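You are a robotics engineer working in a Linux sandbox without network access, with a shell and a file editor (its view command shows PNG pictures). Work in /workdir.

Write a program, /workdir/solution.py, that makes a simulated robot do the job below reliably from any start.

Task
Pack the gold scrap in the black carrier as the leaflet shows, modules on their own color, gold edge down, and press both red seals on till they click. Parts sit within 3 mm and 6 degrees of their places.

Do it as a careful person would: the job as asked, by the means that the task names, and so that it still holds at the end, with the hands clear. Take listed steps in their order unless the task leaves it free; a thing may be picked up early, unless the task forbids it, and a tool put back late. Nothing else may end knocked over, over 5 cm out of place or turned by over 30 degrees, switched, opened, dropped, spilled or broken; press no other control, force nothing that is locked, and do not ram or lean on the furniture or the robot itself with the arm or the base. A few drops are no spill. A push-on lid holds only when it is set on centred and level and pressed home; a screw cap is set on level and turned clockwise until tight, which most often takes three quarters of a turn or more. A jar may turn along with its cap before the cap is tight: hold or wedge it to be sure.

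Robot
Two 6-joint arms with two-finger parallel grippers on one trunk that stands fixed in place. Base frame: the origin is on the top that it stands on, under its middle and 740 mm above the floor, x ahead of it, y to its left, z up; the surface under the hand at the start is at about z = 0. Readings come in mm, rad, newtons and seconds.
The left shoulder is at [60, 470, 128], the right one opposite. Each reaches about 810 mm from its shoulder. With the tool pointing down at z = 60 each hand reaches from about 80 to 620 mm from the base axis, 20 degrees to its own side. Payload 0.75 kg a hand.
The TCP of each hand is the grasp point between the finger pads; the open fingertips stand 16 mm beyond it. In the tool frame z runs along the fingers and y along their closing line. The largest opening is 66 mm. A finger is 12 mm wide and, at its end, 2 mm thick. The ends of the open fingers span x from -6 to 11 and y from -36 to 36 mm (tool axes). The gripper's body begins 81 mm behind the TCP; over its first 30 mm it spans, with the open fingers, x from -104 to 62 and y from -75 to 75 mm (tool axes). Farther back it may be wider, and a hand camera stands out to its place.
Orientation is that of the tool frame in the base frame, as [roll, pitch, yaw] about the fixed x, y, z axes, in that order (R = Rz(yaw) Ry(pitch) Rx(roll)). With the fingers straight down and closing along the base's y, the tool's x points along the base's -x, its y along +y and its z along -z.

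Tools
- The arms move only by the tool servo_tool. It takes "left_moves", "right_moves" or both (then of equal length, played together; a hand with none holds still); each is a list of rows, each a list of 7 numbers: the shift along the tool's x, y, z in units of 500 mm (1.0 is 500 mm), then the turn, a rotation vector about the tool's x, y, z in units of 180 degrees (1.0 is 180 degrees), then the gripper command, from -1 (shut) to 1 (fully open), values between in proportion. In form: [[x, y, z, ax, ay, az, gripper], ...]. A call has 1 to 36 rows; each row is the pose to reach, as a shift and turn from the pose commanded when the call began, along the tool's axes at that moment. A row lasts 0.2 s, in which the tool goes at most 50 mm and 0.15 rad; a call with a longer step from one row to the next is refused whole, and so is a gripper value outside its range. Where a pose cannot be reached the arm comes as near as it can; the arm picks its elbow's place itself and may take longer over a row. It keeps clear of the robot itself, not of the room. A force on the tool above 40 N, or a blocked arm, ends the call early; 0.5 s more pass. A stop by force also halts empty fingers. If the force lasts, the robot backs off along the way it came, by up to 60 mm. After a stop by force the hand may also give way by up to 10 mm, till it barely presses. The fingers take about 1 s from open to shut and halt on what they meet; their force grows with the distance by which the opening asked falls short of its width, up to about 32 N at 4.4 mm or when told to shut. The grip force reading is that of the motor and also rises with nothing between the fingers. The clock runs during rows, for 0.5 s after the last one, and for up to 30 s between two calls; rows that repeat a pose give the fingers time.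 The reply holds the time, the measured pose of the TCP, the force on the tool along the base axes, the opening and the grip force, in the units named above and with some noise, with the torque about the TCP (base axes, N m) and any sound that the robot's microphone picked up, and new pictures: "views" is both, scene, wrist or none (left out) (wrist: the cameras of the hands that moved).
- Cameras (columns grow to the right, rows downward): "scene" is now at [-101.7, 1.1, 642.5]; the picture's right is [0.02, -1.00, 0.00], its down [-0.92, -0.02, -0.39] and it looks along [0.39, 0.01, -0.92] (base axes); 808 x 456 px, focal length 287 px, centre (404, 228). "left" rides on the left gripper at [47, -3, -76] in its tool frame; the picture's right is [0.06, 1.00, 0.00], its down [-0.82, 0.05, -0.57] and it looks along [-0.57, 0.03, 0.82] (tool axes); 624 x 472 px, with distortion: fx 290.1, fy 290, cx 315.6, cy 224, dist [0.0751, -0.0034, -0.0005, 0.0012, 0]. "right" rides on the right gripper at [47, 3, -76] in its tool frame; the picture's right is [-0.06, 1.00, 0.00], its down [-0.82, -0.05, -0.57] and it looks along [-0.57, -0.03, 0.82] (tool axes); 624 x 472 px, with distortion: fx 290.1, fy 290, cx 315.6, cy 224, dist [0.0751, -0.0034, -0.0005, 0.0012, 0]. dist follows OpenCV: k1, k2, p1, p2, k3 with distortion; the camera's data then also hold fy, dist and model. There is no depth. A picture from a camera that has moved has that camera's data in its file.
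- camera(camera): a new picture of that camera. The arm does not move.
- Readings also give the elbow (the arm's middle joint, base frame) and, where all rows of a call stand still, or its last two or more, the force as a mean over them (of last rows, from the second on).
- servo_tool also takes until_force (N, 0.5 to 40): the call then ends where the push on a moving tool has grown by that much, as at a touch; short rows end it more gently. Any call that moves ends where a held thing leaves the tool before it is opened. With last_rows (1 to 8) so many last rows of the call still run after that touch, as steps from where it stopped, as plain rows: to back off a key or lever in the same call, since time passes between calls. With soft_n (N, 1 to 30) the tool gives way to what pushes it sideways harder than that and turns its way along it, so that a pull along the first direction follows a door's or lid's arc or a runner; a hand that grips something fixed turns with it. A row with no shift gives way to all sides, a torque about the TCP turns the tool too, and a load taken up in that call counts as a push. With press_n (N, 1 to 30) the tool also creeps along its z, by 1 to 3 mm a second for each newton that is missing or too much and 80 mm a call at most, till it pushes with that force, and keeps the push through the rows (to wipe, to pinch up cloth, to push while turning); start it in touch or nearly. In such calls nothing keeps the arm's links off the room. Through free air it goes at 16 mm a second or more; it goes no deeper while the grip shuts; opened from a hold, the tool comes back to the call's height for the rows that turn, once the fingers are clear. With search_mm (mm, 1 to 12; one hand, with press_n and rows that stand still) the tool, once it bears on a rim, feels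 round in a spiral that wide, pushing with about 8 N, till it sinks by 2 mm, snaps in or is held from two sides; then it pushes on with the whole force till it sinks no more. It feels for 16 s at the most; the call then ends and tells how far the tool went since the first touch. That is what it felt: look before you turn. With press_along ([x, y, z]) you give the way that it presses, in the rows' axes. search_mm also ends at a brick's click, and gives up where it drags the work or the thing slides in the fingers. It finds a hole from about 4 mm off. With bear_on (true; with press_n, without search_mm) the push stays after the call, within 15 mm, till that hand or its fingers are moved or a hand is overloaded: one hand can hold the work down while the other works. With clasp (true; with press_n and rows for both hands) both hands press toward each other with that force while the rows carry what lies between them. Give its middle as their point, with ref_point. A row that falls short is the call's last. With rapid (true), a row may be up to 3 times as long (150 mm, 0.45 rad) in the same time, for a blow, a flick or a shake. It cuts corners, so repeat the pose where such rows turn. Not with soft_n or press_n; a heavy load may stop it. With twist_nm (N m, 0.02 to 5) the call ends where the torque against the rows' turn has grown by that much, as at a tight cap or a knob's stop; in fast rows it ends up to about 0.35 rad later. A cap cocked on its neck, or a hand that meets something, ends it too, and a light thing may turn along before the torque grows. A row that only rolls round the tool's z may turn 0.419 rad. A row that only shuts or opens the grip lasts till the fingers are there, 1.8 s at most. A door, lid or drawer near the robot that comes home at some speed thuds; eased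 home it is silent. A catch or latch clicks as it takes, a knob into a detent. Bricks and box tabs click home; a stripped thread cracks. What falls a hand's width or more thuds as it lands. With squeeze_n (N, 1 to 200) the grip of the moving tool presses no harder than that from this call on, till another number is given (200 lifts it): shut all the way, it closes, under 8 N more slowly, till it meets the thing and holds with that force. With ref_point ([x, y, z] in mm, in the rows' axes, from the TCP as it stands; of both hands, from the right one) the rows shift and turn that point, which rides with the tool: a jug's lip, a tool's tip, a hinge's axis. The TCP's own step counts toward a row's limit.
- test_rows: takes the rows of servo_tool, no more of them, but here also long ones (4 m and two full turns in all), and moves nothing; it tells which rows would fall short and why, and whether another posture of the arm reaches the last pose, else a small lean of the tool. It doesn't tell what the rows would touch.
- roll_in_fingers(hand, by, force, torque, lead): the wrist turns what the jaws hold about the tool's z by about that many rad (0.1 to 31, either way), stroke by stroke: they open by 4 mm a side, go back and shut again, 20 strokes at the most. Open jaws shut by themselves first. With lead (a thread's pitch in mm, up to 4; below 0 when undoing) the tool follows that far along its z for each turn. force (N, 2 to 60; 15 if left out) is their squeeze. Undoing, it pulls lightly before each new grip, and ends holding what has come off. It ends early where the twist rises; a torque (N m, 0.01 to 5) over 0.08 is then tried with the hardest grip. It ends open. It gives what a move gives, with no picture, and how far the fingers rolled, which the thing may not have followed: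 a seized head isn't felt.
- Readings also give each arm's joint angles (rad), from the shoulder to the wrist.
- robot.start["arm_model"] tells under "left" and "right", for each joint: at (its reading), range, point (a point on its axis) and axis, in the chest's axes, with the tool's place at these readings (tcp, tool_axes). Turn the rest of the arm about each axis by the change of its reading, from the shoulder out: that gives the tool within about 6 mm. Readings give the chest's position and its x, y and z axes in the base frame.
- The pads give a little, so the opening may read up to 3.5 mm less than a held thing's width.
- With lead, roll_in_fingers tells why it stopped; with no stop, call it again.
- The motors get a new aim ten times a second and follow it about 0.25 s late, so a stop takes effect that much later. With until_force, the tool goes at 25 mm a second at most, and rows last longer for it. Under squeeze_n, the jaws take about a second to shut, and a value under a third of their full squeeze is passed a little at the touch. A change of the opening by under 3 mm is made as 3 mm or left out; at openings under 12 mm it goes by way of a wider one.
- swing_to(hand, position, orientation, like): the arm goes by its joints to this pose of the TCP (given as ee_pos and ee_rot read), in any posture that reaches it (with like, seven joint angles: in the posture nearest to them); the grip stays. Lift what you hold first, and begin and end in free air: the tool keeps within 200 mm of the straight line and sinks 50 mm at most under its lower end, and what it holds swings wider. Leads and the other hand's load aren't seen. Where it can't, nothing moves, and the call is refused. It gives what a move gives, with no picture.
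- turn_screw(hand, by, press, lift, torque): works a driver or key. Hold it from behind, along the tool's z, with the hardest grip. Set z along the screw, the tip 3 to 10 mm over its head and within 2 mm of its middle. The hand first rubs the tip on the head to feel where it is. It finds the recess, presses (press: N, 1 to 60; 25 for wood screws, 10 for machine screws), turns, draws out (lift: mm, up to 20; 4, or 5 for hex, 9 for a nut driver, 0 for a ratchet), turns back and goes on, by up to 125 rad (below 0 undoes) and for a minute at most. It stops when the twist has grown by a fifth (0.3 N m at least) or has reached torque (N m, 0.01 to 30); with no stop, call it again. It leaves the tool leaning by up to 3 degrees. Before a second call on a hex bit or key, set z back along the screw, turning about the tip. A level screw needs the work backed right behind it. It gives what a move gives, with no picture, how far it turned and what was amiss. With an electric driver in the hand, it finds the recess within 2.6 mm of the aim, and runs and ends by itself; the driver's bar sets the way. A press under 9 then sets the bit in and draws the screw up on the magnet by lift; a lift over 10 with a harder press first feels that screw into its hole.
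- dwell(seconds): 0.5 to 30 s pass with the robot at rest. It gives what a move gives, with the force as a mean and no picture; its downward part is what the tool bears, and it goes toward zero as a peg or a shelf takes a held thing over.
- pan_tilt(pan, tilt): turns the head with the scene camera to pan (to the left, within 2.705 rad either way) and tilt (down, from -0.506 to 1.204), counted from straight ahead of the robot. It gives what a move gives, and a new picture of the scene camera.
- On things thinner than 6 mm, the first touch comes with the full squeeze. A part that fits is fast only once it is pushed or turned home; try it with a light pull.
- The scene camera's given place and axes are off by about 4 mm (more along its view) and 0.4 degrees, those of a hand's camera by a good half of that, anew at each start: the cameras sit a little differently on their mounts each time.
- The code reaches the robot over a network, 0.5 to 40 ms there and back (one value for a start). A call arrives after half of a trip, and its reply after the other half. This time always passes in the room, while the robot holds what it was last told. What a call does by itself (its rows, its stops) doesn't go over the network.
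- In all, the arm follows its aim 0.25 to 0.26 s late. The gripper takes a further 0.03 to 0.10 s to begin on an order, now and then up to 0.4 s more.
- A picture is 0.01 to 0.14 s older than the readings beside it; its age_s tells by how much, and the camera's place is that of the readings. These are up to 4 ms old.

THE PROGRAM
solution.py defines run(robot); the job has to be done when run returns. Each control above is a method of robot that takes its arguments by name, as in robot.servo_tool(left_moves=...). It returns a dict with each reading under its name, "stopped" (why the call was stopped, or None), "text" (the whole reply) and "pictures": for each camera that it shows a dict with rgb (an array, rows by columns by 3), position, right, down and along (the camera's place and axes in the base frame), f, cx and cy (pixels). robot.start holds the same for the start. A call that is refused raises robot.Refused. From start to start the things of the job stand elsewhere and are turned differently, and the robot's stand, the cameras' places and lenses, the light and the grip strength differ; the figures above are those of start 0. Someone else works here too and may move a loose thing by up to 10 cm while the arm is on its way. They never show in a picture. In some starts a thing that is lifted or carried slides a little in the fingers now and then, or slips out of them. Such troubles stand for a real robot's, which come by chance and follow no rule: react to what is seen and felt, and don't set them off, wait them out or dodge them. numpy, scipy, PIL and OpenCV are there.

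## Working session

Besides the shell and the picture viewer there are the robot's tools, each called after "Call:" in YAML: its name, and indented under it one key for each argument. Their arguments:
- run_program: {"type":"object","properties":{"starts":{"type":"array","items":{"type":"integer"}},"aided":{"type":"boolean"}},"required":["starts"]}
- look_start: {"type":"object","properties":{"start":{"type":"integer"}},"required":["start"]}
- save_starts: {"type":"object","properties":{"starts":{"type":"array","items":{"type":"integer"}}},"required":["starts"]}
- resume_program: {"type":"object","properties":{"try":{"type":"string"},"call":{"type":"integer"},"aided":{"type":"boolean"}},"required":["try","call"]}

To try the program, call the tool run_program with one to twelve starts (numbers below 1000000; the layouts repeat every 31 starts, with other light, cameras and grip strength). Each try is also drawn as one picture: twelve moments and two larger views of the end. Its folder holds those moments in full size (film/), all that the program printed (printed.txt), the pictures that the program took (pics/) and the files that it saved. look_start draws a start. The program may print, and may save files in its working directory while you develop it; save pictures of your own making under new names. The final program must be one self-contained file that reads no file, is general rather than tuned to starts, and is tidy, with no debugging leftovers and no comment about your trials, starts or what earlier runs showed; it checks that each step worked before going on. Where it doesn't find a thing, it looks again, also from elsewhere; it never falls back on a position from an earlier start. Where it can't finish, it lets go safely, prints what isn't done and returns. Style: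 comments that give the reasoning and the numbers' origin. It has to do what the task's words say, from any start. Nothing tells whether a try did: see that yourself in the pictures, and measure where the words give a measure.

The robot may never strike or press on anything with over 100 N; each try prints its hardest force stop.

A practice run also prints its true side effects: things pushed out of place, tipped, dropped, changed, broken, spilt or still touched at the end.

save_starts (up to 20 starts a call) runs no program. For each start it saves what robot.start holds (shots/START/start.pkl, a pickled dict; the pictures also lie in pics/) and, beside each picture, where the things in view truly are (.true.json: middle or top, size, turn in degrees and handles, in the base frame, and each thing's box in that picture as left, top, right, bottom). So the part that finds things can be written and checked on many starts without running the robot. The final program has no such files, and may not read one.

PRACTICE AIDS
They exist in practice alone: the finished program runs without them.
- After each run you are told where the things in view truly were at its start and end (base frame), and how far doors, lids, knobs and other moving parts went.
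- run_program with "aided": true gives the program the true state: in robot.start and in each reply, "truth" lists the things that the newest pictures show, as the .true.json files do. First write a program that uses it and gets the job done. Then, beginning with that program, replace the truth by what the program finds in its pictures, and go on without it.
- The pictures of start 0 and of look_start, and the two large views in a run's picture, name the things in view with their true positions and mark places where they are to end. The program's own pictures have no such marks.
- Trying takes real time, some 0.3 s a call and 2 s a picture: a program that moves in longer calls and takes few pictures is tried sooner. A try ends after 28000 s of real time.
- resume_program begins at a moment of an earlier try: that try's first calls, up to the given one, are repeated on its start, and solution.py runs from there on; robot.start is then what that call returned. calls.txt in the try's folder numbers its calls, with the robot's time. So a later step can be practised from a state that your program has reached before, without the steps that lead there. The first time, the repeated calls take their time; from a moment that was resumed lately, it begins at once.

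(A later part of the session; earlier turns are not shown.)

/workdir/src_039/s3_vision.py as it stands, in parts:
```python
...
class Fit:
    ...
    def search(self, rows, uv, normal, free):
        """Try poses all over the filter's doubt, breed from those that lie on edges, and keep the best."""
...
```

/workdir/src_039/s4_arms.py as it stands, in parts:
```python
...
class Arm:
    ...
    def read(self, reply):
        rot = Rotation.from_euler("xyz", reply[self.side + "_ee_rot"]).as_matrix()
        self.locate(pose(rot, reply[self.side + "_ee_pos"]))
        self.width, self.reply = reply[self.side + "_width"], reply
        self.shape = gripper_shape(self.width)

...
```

```bash
cd /workdir && cp final_039.py solution.py; cat runs/048_start56/band.txt | cut -c1-220; echo; cut -d']' -f1,3- runs/048_start25/band.txt
```

```text
left 230 joint 1 [-0.41, 2.17] pos [-48, -29, 0, 10, 10, 5, -2, -17, -27, -38, -48, -48, -39, -31, -20, -12, 0] lag down [ 0.1 -0.5 -0.1] up [12.5 11.8]
left 230 joint 2 [-0.41, 2.17] pos [-43, -30, 0, 12, 12, 11, -2, -15, -22, -36, -45, -44, -44, -34, -24, -14, -5] lag down [-0.4  2.2 -4.9] up [14.1 15.3]
left 330 joint 1 [-0.08, 1.86] pos [-39, -26, 4, 11, 12, 11, 3, -6, -20, -31, -37, -38, -35, -25, -15, -2, 3] lag down [4.3 1.4 3.4] up [18.9 23.4]
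left 330 joint 2 [-0.08, 1.86] pos [-39, -26, 0, 12, 11, 7, -3, -15, -21, -31, -43, -43, -36, -28, -19, -9, 4] lag down [0.4 1.8 4.1] up [18.7 17.2]
left 430 joint 1 [0.25, 1.44] pos [-26, -21, 7, 16, 16, 15, 7, -1, -13, -25, -30, -31, -30, -25, -12, -7, 4] lag down [6.6 6.1 4.5] up [25.2 29.7]
left 430 joint 2 [0.25, 1.44] pos [-45, -27, -1, 13, 11, -3, -5, -15, -28, -35, -48, -49, -35, -23, -12, -4, 8] lag down [-0.6  3.   7.9] up [15.  12.3]
left 520 joint 1 [0.61, 0.85] pos [-24, -24, 8, 16, 16, 18, 16, 4, -3, -19, -24, -23, -23, -21, -19, -2, 15] lag down [ 7.6  6.3 14.9] up [30.6 36.4]
left 520 joint 2 [0.61, 0.85] pos [-46, -31, -5, 13, 8, -5, -14, -20, -29, -44, -53, -54, -41, -23, -14, -4, 3] lag down [-4.6  3.4  3.3] up [6.2 6.8]
left 620 joint 1 [0.69, 0.78] pos [-20, -12, 3, 16, 17, 17, 17, 3, -11, -15, -25, -26, -27, -27, -11, 4, 4] lag down [2.8 6.4 4.3] up [35.3 34.9]
left 620 joint 2 [0.69, 0.78] pos [-46, -33, 3, 11, 12, 1, -3, -19, -23, -38, -51, -40, -40, -28, -21, -16, 14] lag down [ 2.8  1.4 13.6] up [11.9  9. ]
right 230 joint 1 [-0.41, 2.17] pos [-43, -29, 1, 14, 13, 5, -4, -15, -24, -35, -44, -45, -36, -28, -20, -10, -2] lag down [ 0.8  3.6 -1.9] up [14.6 15.5]
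right 230 joint 2 [-0.41, 2.17] pos [-39, -23, 10, 12, 12, 11, 0, -12, -22, -34, -46, -47, -42, -35, -22, -12, -2] lag down [10.2  2.3 -2. ] up [16.2 13.5]
right 330 joint 1 [-0.08, 1.86] pos [-40, -28, 0, 13, 13, 9, 0, -9, -21, -30, -39, -39, -32, -24, -16, -7, 4] lag down [-0.   2.8  4.5] up [19.7 21. ]
right 330 joint 2 [-0.08, 1.86] pos [-45, -36, -1, 9, 9, 7, -1, -12, -21, -34, -43, -43, -39, -30, -19, -7, -1] lag down [-1.  -0.9 -1.3] up [15.9 16.5]
right 430 joint 1 [0.25, 1.44] pos [-28, -23, 6, 19, 20, 19, 14, 1, -9, -24, -31, -32, -30, -21, -14, -8, 7] lag down [5.8 9.1 6.8] up [25.9 29.2]
right 430 joint 2 [0.25, 1.44] pos [-44, -28, 2, 7, 8, 6, 2, -12, -26, -34, -42, -43, -38, -27, -24, -5, 5] lag down [ 2.5 -3.4  5.2] up [16.3 17.9]
right 520 joint 1 [0.61, 0.85] pos [-14, -14, 7, 15, 18, 17, 18, 12, 0, -14, -23, -22, -23, -23, -12, -1, 11] lag down [ 7.3  4.6 11.5] up [35.6 37.1]
right 520 joint 2 [0.61, 0.85] pos [-47, -25, 5, 17, 16, -4, -10, -10, -21, -34, -49, -43, -39, -39, -14, -4, -6] lag down [ 5.1  6.7 -5.5] up [16.1 11.4]
right 620 joint 1 [0.69, 0.78] pos [-25, -21, 13, 24, 26, 26, 20, 5, -1, -14, -23, -25, -26, -19, -10, 0, 5] lag down [13.  13.9  5.2] up [36.1 37.2]
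right 620 joint 2 [0.69, 0.78] pos [-43, -21, 4, 15, 12, 12, 0, -11, -23, -24, -38, -32, -19, -22, -14, -7, 14] lag down [ 3.9  4.7 13.5] up [26.2 22. ]

left 230 joint 1 [-0.41, 2.17] lag down [1.8 1.9 6.5] up [13.9 14.7]
left 230 joint 2 [-0.41, 2.17] lag down [ 1.2 -0.3  3. ] up [15.5  9.6]
left 330 joint 1 [-0.08, 1.86] lag down [8.  4.3 3.7] up [24.8 26.1]
left 330 joint 2 [-0.08, 1.86] lag down [-1.6 -1.8  0.7] up [10.7 12.6]
left 430 joint 1 [0.25, 1.44] lag down [3.9 5.3 8.8] up [31.3 30.6]
left 430 joint 2 [0.25, 1.44] lag down [-0.7 -1.6  6.7] up [19.6 12.2]
left 520 joint 1 [0.61, 0.85] lag down [ 2.8 -0.1  4.2] up [35.1 39.7]
left 520 joint 2 [0.61, 0.85] lag down [15.8 17.   4.2] up [17.4 13.9]
left 620 joint 1 [0.69, 0.78] lag down [16.5 12.1  1. ] up [35.1 43.9]
left 620 joint 2 [0.69, 0.78] lag down [11.9 14.5  3.5] up [11.9  9.7]
right 230 joint 1 [-0.41, 2.17] lag down [-3.6 -0.2 -4.5] up [14.7 16.1]
right 230 joint 2 [-0.41, 2.17] lag down [5.  8.1 3.9] up [22.  20.1]
right 330 joint 1 [-0.08, 1.86] lag down [1.4 4.4 3.3] up [23.8 25.9]
right 330 joint 2 [-0.08, 1.86] lag down [-1.1 -4.3 -0.9] up [16.  17.9]
right 430 joint 1 [0.25, 1.44] lag down [3.1 6.2 7.3] up [30.9 25.6]
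right 430 joint 2 [0.25, 1.44] lag down [-9.2 -3.8  4.4] up [21.  18.5]
right 520 joint 1 [0.61, 0.85] lag down [ 5.9  0.9 14.8] up [41.4 35.6]
right 520 joint 2 [0.61, 0.85] lag down [ 3.7 -1.1  9.1] up [ 1.2 12.3]
right 620 joint 1 [0.69, 0.78] lag down [16.1  9.5  2.8] up [39.9 44.5]
right 620 joint 2 [0.69, 0.78] lag down [14.4  5.8 17.6] up [23.4  8.9]
```

```bash
cd /workdir && cat > dev/rv.py <<'E'
import sys,re,glob,collections
tot=collections.Counter()
for f in sorted(glob.glob(f'/workdir/runs/{sys.argv[1]}_*/log.txt')):
    L=open(f).read().split('\n')
    for i,l in enumerate(L):
        m=re.search(r'verify (\w+ ?\w*?)(\d) .*\[\]$',l)
        if not m: continue
        j=i+1; got=[]; bad=None
        while j<len(L) and not re.search(r'#\d+ (verify|PACK|take|find|END|review)',L[j]):
            if re.search(r'(ok  |FAIL) '+m.group(1)+m.group(2),L[j]): got.append(L[j])
            if 'TROUBLE' in L[j]: bad=L[j]
            j+=1
        k=m.group(1).replace('green ','').replace('blue ','')
        tot[k,bool(bad)]+=1
        g=got[-1] if got else ''
        h=re.search(r'(\d+)/(\d+)e',g); share=int(h.group(1))/(int(h.group(2))+3) if h else 0
        e=re.search(r'ERR \[ *(\S+) +(\S+) +(\S+) *\]',g); off=e and (abs(float(e.group(3)))>3.5)
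        if bad or share<0.5 or off: print(f.split('/')[-2][4:],'BAD' if bad else 'ok ',re.sub(' +',' ',g)[:150])
print(sorted(tot.items()))
E
python3 dev/rv.py 047
```

```text
start31 ok   999.0 #510 ok blue module2 47/92e2.4s1.2 [301. -44.5 7.4] yaw 0.4 tilt 1.5 ERR [ 4. -0.1 -0.6] true yaw -90.0 tilt 0
start31 BAD 1001.1 #512 ok green module0 74/111e1.8s3.2 [297.5 -21.9 15.4] yaw -0.4 tilt 7.4 ERR [ 4.4 1.2 -1.7] true yaw -90.0 tilt 8
start31 ok  1042.0 #521 ok green module1 33/70e1.9s0.7 [302.1 -4.3 7.8] yaw 1.3 tilt 0.2 ERR [ 5.1 -0.3 -0.2] true yaw 91.0 tilt 0
start32 BAD 1476.1 #605 FAIL blue module0 22/77e-0.7s3.6 [166.4 169.2 8.1] yaw -99.0 tilt 0.2 ERR [-3.6 -2.8 -9.9] true yaw -9.0 tilt 71
start32 BAD 1510.8 #614 FAIL blue module1 32/89e1.2s1.4 [185.9 166.1 8. ] yaw -98.9 tilt 0.2 ERR [0.9 1.1 0. ] true yaw -9.0 tilt 5
start32 ok  1545.6 #624 ok blue module2 40/92e2.3s0.6 [205.8 162.4 7.1] yaw -98.5 tilt 0.3 ERR [ 1.8 0.5 -0.9] true yaw 171.0 tilt 0
start32 ok  1548.2 #626 ok green module0 37/78e1.5s0.8 [225.3 159.1 6.6] yaw -99.0 tilt 1.0 ERR [ 1.6 1.1 -1.4] true yaw 171.0 tilt 0
start32 ok  1550.6 #628 ok green module1 38/78e1.6s0.9 [244.8 156.7 6.6] yaw -99.0 tilt 2.0 ERR [ 1.3 0.7 -1.4] true yaw -9.0 tilt 0
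start44 ok  1208.8 #640 ok blue module2 41/85e2.3s0.6 [214.4 -26. 7.2] yaw 1.7 tilt 0.9 ERR [ 4.2 -1. -0.8] true yaw 92.0 tilt 0
start44 BAD 1216.8 #646 ok green module2 77/101e2.9s4.1 [207.1 35.1 16.4] yaw 0.6 tilt 8.2 ERR [ 4.3 -1. -0.8] true yaw -89.0 tilt 8
start46 BAD  906.6 #462 ok blue module2 74/109e2.4s3.9 [ 259.7 -112.3 12.5] yaw 172.2 tilt 7.6 ERR [-9.3 1.6 -4.7] true yaw -98.0 tilt 8
start46 ok   941.4 #474 ok green module0 40/78e2.3s1.1 [ 259.1 -131.4 7. ] yaw 172.4 tilt 2.0 ERR [ 3.1 3.2 -1. ] true yaw -98.0 tilt 0
start46 ok   943.6 #476 ok green module1 38/78e1.8s0.7 [ 256.3 -150.7 7. ] yaw 172.6 tilt 1.0 ERR [ 3.3 3.5 -1. ] true yaw 82.0 tilt 0
start46 BAD 1276.2 #598 FAIL bar0 10/138e-1.4s1.9 [ 260.1 -121.2 38.1] yaw 82.4 tilt 0.1 ERR [25.1 34.8 -0.1] true yaw -88.0 tilt 90
start46 ok  1364.3 #628 ok blue module2 44/93e2.0s0.8 [ 260.8 -111.3 7.4] yaw 172.6 tilt 0.8 ERR [ 2. 2.9 -0.6] true yaw 82.0 tilt 0
start46 ok  1381.6 #640 ok blue module1 44/88e2.6s1.1 [263.6 -91.4 7. ] yaw 171.5 tilt 1.2 ERR [ 1.5 2.9 -1. ] true yaw 82.0 tilt 0
start46 ok  1384.0 #642 ok green module0 43/92e1.7s0.9 [ 258.2 -130.6 7.3] yaw 171.7 tilt 0.9 ERR [ 2.1 2.6 -0.7] true yaw -98.0 tilt 0
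start47 BAD  944.6 #486 ok blue module0 59/119e0.9s4.1 [241.3 -71.5 23.7] yaw -20.5 tilt 1.2 ERR [4.2 0.2 6.7] true yaw 70.0 tilt 8
start47 ok   981.6 #500 ok blue module2 35/73e2.1s0.8 [261.8 -35.7 7.8] yaw -21.4 tilt 0.2 ERR [ 2.7 0.3 -0.2] true yaw 69.0 tilt 0
start51 ok  1361.4 #613 ok blue module0 46/92e2.1s1.3 [320.4 90. 6.3] yaw -3.0 tilt 2.1 ERR [ 2.3 2.5 -1.7] true yaw -93.0 tilt 0
start51 ok  1364.1 #615 ok blue module1 39/92e2.0s0.8 [322.3 109.3 6.7] yaw -3.5 tilt 1.4 ERR [ 2.2 1.9 -1.3] true yaw -94.0 tilt 0
start51 BAD 1371.8 #621 ok green module1 56/123e1.0s1.6 [323.5 168.4 25.1] yaw -3.6 tilt 0.6 ERR [-3.7 -3.5 6.1] true yaw -94.0 tilt 65
start53 ok  1598.5 #698 ok blue module0 44/92e2.3s0.5 [218.8 34.3 7.3] yaw -22.2 tilt 0.4 ERR [-2.3 1.2 -0.7] true yaw 68.0 tilt 0
start53 ok  1601.0 #700 ok blue module1 43/92e2.0s0.7 [226.6 52.3 7.1] yaw -22.5 tilt 0.4 ERR [-2.5 1.2 -0.9] true yaw 67.0 tilt 0
start53 ok  1603.6 #702 ok blue module2 38/92e1.7s0.7 [234.5 71.2 7.2] yaw -22.7 tilt 0.8 ERR [-1.6 1. -0.8] true yaw 67.0 tilt 0
start53 ok  1608.5 #706 ok green module1 37/93e0.9s0.6 [248.8 108. 7.5] yaw -23.0 tilt 0.8 ERR [-2. 1.1 -0.5] true yaw -112.0 tilt 0
start53 BAD 1611.1 #708 ok green module2 76/111e0.6s4.4 [253.9 127.1 13.4] yaw -22.3 tilt 8.6 ERR [-15.1 3.9 -4.7] true yaw 68.0 tilt 8
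start61 ok  1077.5 #526 ok blue module0 40/92e1.7s0.7 [229.6 -36. 6.9] yaw 4.1 tilt 0.6 ERR [-3.3 -1.1 -1.1] true yaw 94.0 tilt 0
start61 ok  1080.1 #528 ok blue module1 41/93e1.4s0.9 [227.5 -15.6 8. ] yaw 4.2 tilt 1.4 ERR [-4.2 -0.7 0. ] true yaw 94.0 tilt 0
start61 ok  1082.7 #530 ok blue module2 38/92e1.5s0.6 [226.2 4.5 7.5] yaw 4.5 tilt 0.3 ERR [-3.7 -0.5 -0.5] true yaw 94.0 tilt 0
start61 ok  1085.2 #532 ok green module0 45/92e1.5s1.1 [224.5 23.7 6.7] yaw 5.3 tilt 1.1 ERR [-3.6 -1.5 -1.3] true yaw 94.0 tilt 0
start61 ok  1087.9 #534 ok green module1 40/92e0.8s1.4 [222.1 43.6 7.8] yaw 5.2 tilt 0.5 ERR [-4.8 -0.6 -0.2] true yaw 94.0 tilt 0
start61 BAD 1090.6 #536 ok green module2 49/111e0.4s4.4 [226. 61.7 12.9] yaw 5.1 tilt 7.3 ERR [13.9 -3. -5.2] true yaw 94.0 tilt 9
[(('bar', False), 7), (('bar', True), 1), (('large chip', False), 30), (('module', False), 45), (('module', True), 9), (('seal', False), 1), (('small chip', False), 30)]
```

```bash
cd /workdir && ls && cat build.sh && wc -l src/*.py && md5sum solution.py final_039.py
```

```text
__pycache__
build.sh
dev
final_039.py
layouts.txt
pics
runs
shots
solution.py
src
src_013
src_017
src_018
src_019
src_024
src_028
src_032
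src_034
src_038
src_039
start0
v
#!/bin/sh
cd /workdir; cat src/s[0-9]*.py > solution.py
[ "$1" = final ] || cat dev/debug.py $1 >> solution.py
python3 -m py_compile solution.py && wc -l solution.py
   137 src/s1_math.py
   288 src/s2_shapes.py
   383 src/s3_vision.py
   171 src/s3b_hunt.py
   231 src/s4_arms.py
   389 src/s5_cell.py
   204 src/s6_plan.py
   544 src/s7_job.py
  2347 total
73f25420165176c2975c247247e7004c  solution.py
73f25420165176c2975c247247e7004c  final_039.py
```

```bash
cd /workdir && cat src/s4_arms.py
```

```text
# ----------------------------------------------------------------------------
# The arms
# ----------------------------------------------------------------------------
JOINT_ERROR = np.full(6, 0.025)     # the readings are specified to be off by up to 6 degrees in all
PLAY = np.array([1.0, 1.0, 1.0, 0.004, 0.004, 0.004])       # flex and backlash, which vary with posture
MOUNT_ERROR = np.array([2, 2, 2, 0.003, 0.003, 0.003])
SAG = np.array([0, 0.012, 0.008, 0, 0, 0])                  # shoulder and elbow rest below their aim
# Friction lets each joint stop anywhere within some 4 to 10 mrad of its aim.  Swung out by
# more than twice that and brought back, it always comes from one side and stops repeatably.
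SWING = np.array([0.018, 0, 0, 0.025, 0.025, 0.03])
SLACK = np.array([0.004, 0.016, 0.013, 0, 0, 0])            # how far an aim must go back to reverse a joint
STIFFNESS = 1e3 * np.repeat([225, 65], 3)                   # N mm per rad: torque read against a joint's lag
ROW_SHIFT, ROW_TURN, ROWS = 40.0, 0.11, 18                  # well inside servo_tool's limits


class Trouble(Exception):
    """A step did not work; it may be tried again."""


class Collision(Trouble):
    """An arm has run into something."""


@functools.lru_cache(16)
def gripper_balls(width):
    """The gripper as balls (x, y, z, radius) in the tool frame; the radii include some leeway."""
    balls = [(x, y, -93, 24) for x in (-16, 16) for y in range(-60, 61, 20)]                 # rail
    balls += [(48, 0, -81, 21)]                                                              # camera
    balls += [(x, y, z, 24) for x, z in ((-60, -130), (-96, -121)) for y in (-17, 17)]       # bracket
    balls += [(0, 0, z, 50) for z in (-135, -170, -205)]                                     # wrist
    for height in (0, 3, 6, 10, 14, 19, 25, 32, 38, 44, 51, 62, 76):   # the fingers taper to their tips
        half, thick, radius = min(5 + 0.4 * height, 29), min(2 + 0.435 * height, 26), 0.03 * height
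        # All round the finger, so close that a 6 mm post cannot slip between two balls.
        across, through = np.linspace(-half, half, int(half / 3.5) + 3), np.linspace(0, thick, int(thick / 7) + 2)
        balls += [(TIP[0] + x, side * (width / 2 + y), TIP[2] - height, radius) for side in (-1, 1)
                  for x in across for y in through if abs(x) == half or y in (0, thick)]
    return np.array(balls, float)


def gripper_shape(width):
    """The gripper as boxes, for what it hides from the other hand's camera."""
    s = Shape()
    s.box(0, 0, 34, 76, -108, -78)
    s.box(0, 0, 45, 45, -200, -108)
    for low, high in zip((0, 6, 13, 22, 35, 53), (6, 13, 22, 35, 53, 94)):
        half, thick = min(5 + 0.4 * high, 29), min(2 + 0.435 * high, 26)
        for side in (-1, 1):
            s.box(TIP[0], side * (width + thick - 1) / 2, half, (thick + 1) / 2, TIP[2] - high, TIP[2] - low)
    return s


def moved_balls(T, balls):
    return np.c_[apply(T, balls[:, :3]), balls[:, 3]]


def arm_balls(shoulder, q):
    """Upper arm and forearm, which are about 70 mm thick."""
    upper = shift(*shoulder) @ turn(2, q[0]) @ turn(1, q[1])
    elbow = apply(upper, UPPER_ARM)
    wrist = apply(upper @ shift(*UPPER_ARM) @ turn(1, q[2]), [0, 0, FOREARM])
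    return np.c_[np.vstack([np.linspace(shoulder, elbow, 6)[3:], np.linspace(elbow, wrist, 6)[1:]]), np.full(8, 52)]


def strain(q):
    """How awkward a posture is: infinite beyond the joints' ranges, high with the arm stretched."""
    room = np.minimum(q - JOINT_MIN, JOINT_MAX - q)
    outreach = UPPER_ARM[0] * np.cos(q[1]) + UPPER_ARM[2] * np.sin(q[1]) + FOREARM * np.sin(q[1] + q[2])
    if room.min() < 0 or outreach < 80:     # with the wrist right over the shoulder, the arm is singular
        return np.inf
    return (np.maximum(0, 1 - room / [0.2, 0.2, 0.6, 0.2, 0.2, 0.2]) ** 2) @ [2, 2, 6, 2, 2, 2]


class Arm:
    """One arm.  Poses are true ones; joint angles and aim are in terms of the readings."""

    def __init__(self, start, call, kalman, side):
        self.call, self.kalman, self.side = call, kalman, side
        self.shoulder = np.add(start["chest position"], start["arm_model"][side]["point"][1])
        self.offsets, self.play, self.mount_error = kalman.add(JOINT_ERROR), kalman.add(PLAY), kalman.add(MOUNT_ERROR)
        self.q = None
        self.read(start)
        self.aim = forward(self.shoulder, self.q)
        self.mount = inv(self.aim) @ camera_pose(start["pictures"][side])
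        self.fingers = Thing(kalman, "fingers", EYE, FIXED, self)
        self.opening, self.lead, self.held, self.grasp = OPEN, -SAG, None, None
        self.parked = self.calibrated = False

    def read(self, reply):
        rot = Rotation.from_euler("xyz", reply[self.side + "_ee_rot"]).as_matrix()
        self.locate(pose(rot, reply[self.side + "_ee_pos"]))
        self.width, self.reply = reply[self.side + "_width"], reply
        self.shape = gripper_shape(self.width)

    def locate(self, reading):
        q = inverse(self.shoulder, reading)
        if self.q is not None:
            self.kalman.forget(self.play, PLAY, 0.99 * np.exp(-norm(q - self.q) / 0.5))
        self.q = q

    def world(self, x=None):
        x = self.kalman.x if x is None else x
        return nudged(forward(self.shoulder, self.q + x[self.offsets]), x[self.play])

    def unknowns(self):
        return np.r_[self.offsets, self.play]

    def camera_mount(self, x=None):
        return self.mount @ nudged(EYE, (self.kalman.x if x is None else x)[self.mount_error])

    def joints(self, T):
        """What the joints read with the tool truly at T."""
        return inverse(self.shoulder, nudged(T, -self.kalman.x[self.play])) - self.kalman.x[self.offsets]

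    def balls(self, q, gripper):
        true = q + self.kalman.x[self.offsets]
        return np.vstack([moved_balls(forward(self.shoulder, true), gripper), arm_balls(self.shoulder, true)])

    def work_space(self, T):
        """The room that the arm takes up as it works at T and above."""
        return np.vstack([self.balls(self.joints(raised(T, height)), gripper_balls(OPEN)) for height in (0, 45, 90)])

    def send(self, aims):
        """One servo_tool call through these aims; returns what was amiss, if anything."""
        steps = [inv(self.aim) @ T for T in aims]
        rows = [[*(D[:3, 3] / 500), *(rotvec(D) / np.pi), 2 * self.opening / OPEN - 1] for D in steps]
        self.call("servo_tool", **{self.side + "_moves": np.array(rows).tolist()})
        self.aim, self.parked = aims[-1], False
        ended = self.reply["stopped"] or "".join(re.findall(".* out of reach.*", self.reply["text"]))
        if ended:       # the robot then holds the place where it stands
            self.aim = forward(self.shoulder, self.q)
        return ended or "".join(re.findall(".* leant on .*", self.reply["text"]))

    def follow(self, path):
        """Move through these joint readings, in as many rows as it takes."""
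        q, aims = inverse(self.shoulder, self.aim), []
        for goal in path:
            goal = np.clip(goal + self.lead, JOINT_MIN - 0.03, JOINT_MAX + 0.03)
            ends = [forward(self.shoulder, p) for p in np.linspace(q, goal, 5)]
            steps = np.array([gap(a, b) for a, b in zip(ends, ends[1:])])
            count = int(4 * max(norm(steps[:, :3]).max() / ROW_SHIFT, norm(steps[:, 3:]).max() / ROW_TURN)) + 1
            aims += [forward(self.shoulder, p) for p in np.linspace(q, goal, count + 1)[1:]]
            q = goal
        for i in range(0, len(aims), ROWS):
            stopped = self.send(aims[i:i + ROWS])
            if stopped:
                trouble = Trouble if re.search("left the tool|out of reach", stopped) else Collision
                raise trouble(f"the {self.side} arm was stopped: {stopped}")

    def glide(self, start, goal, step=3.0):
        """The joint path along a straight line, in rows of step mm."""
        d = gap(goal, start)
        count = int(np.ceil(max(norm(d[:3]), 100 * norm(d[3:])) / step - 1e-6))
        return [self.joints(nudged(start, d * (i + 1) / count)) for i in range(count)]

    def grip(self, opening):
        self.opening = min(opening, OPEN)
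        self.send([self.aim])

    def approach(self, T, away, onward=()):
        """Back off from T, swing every joint to one side, come in slowly and go on along a joint path."""
        far, near = self.joints(shift(*(40 * away)) @ T), shift(*(12 * away)) @ T
        back = [self.joints(shift(*(18 * away)) @ T)] if norm(gap(self.world(), T)[:3]) < 15 else []
        self.follow(back + [far, far + SWING, far + SWING, far, self.joints(near), self.joints(near)]
                    + self.glide(near, T) + list(onward))

    def learn(self, T, gain):
        """Where the joints stop short of T this time, they will the next: lead them by as much."""
        self.lead = self.lead + gain * np.clip(self.joints(T) - self.q, -0.02, 0.02)

    def back_off(self, away, distance):
        """Leave in a straight line the way it came, taking up the joints' slack at once."""
        path = self.glide(self.world(), shift(*(distance * away)) @ self.world(), 10)
        slack = SLACK * np.clip((path[1] - self.q) / 0.01, -1, 1)
        self.follow([q + slack for q in path])

    def press_down(self, force):
        """Push straight down, with about this force, on what the hand touches.

        With an aim that simply lay lower, the soft arm would also push outward by a third of the force.
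        So each joint is led by just the torque that the force puts on it.
        """
        def height(q):
            return apply(forward(self.shoulder, q), TIP)[2]

        levers = np.array([height(self.q + d) - height(self.q) for d in 1e-4 * np.eye(6)]) / 1e-4
        self.follow([self.q - force * levers / STIFFNESS] * 3)

    def joint_readings(self, q):
        """All seven joints as the robot counts them: the third is fixed, the left arm is mirrored."""
        sign = -1 if self.side == "left" else 1
        return [sign * q[0], q[1], 0.0, q[2], sign * q[3], q[4], sign * q[5]]

    def park_pose(self):
        """Above the arm's own base, where it hides nothing on the table from the scene camera."""
        side = np.sign(self.shoulder[1])
        return shift(self.shoulder[0], self.shoulder[1], 260) @ turn(2, 0.3 * side) @ shift(190) @ DOWN

    def swing(self, T):
        angles = Rotation.from_matrix(T[:3, :3]).as_euler("xyz")
        self.call("swing_to", hand=self.side, position=T[:3, 3].tolist(), orientation=angles.tolist(),
                  like=np.array(self.joint_readings(inverse(self.shoulder, T))).tolist())
        self.aim = forward(self.shoulder, self.q) if self.reply["stopped"] else T


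class Obstacles:
    """The table, the things' boxes and the robot's own parts."""

    def __init__(self, placed_boxes, balls=np.zeros((0, 4))):
        self.balls = balls
        self.rot = np.concatenate([np.tile(T[:3, :3], (len(boxes), 1, 1)) for T, boxes in placed_boxes])
        self.middle = np.vstack([apply(T, boxes[:, :3]) for T, boxes in placed_boxes])
        self.half = np.vstack([boxes[:, 3:] for _, boxes in placed_boxes])

    def clearance(self, balls, enough=20.0):
        points, radii = balls[:, :3], balls[:, 3]
        least = min(enough, (points[:, 2] - radii).min())
        reach = np.einsum("nij,nj->ni", abs(self.rot), self.half) + enough
        near = (abs(points[:, None] - self.middle) < reach + radii[:, None, None]).all(2)
        i, n = near.nonzero()
        if len(i):
            out = abs(np.einsum("kij,ki->kj", self.rot[n], points[i] - self.middle[n])) - self.half[n]
            least = min(least, (norm(np.maximum(out, 0)) + np.minimum(out.max(1), 0) - radii[i]).min())
        if len(self.balls):
            least = min(least, ball_clearance(balls, self.balls))
        return least


def ball_clearance(a, b):
    return (cdist(a[:, :3], b[:, :3]) - a[:, 3:] - b[:, 3]).min()
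```

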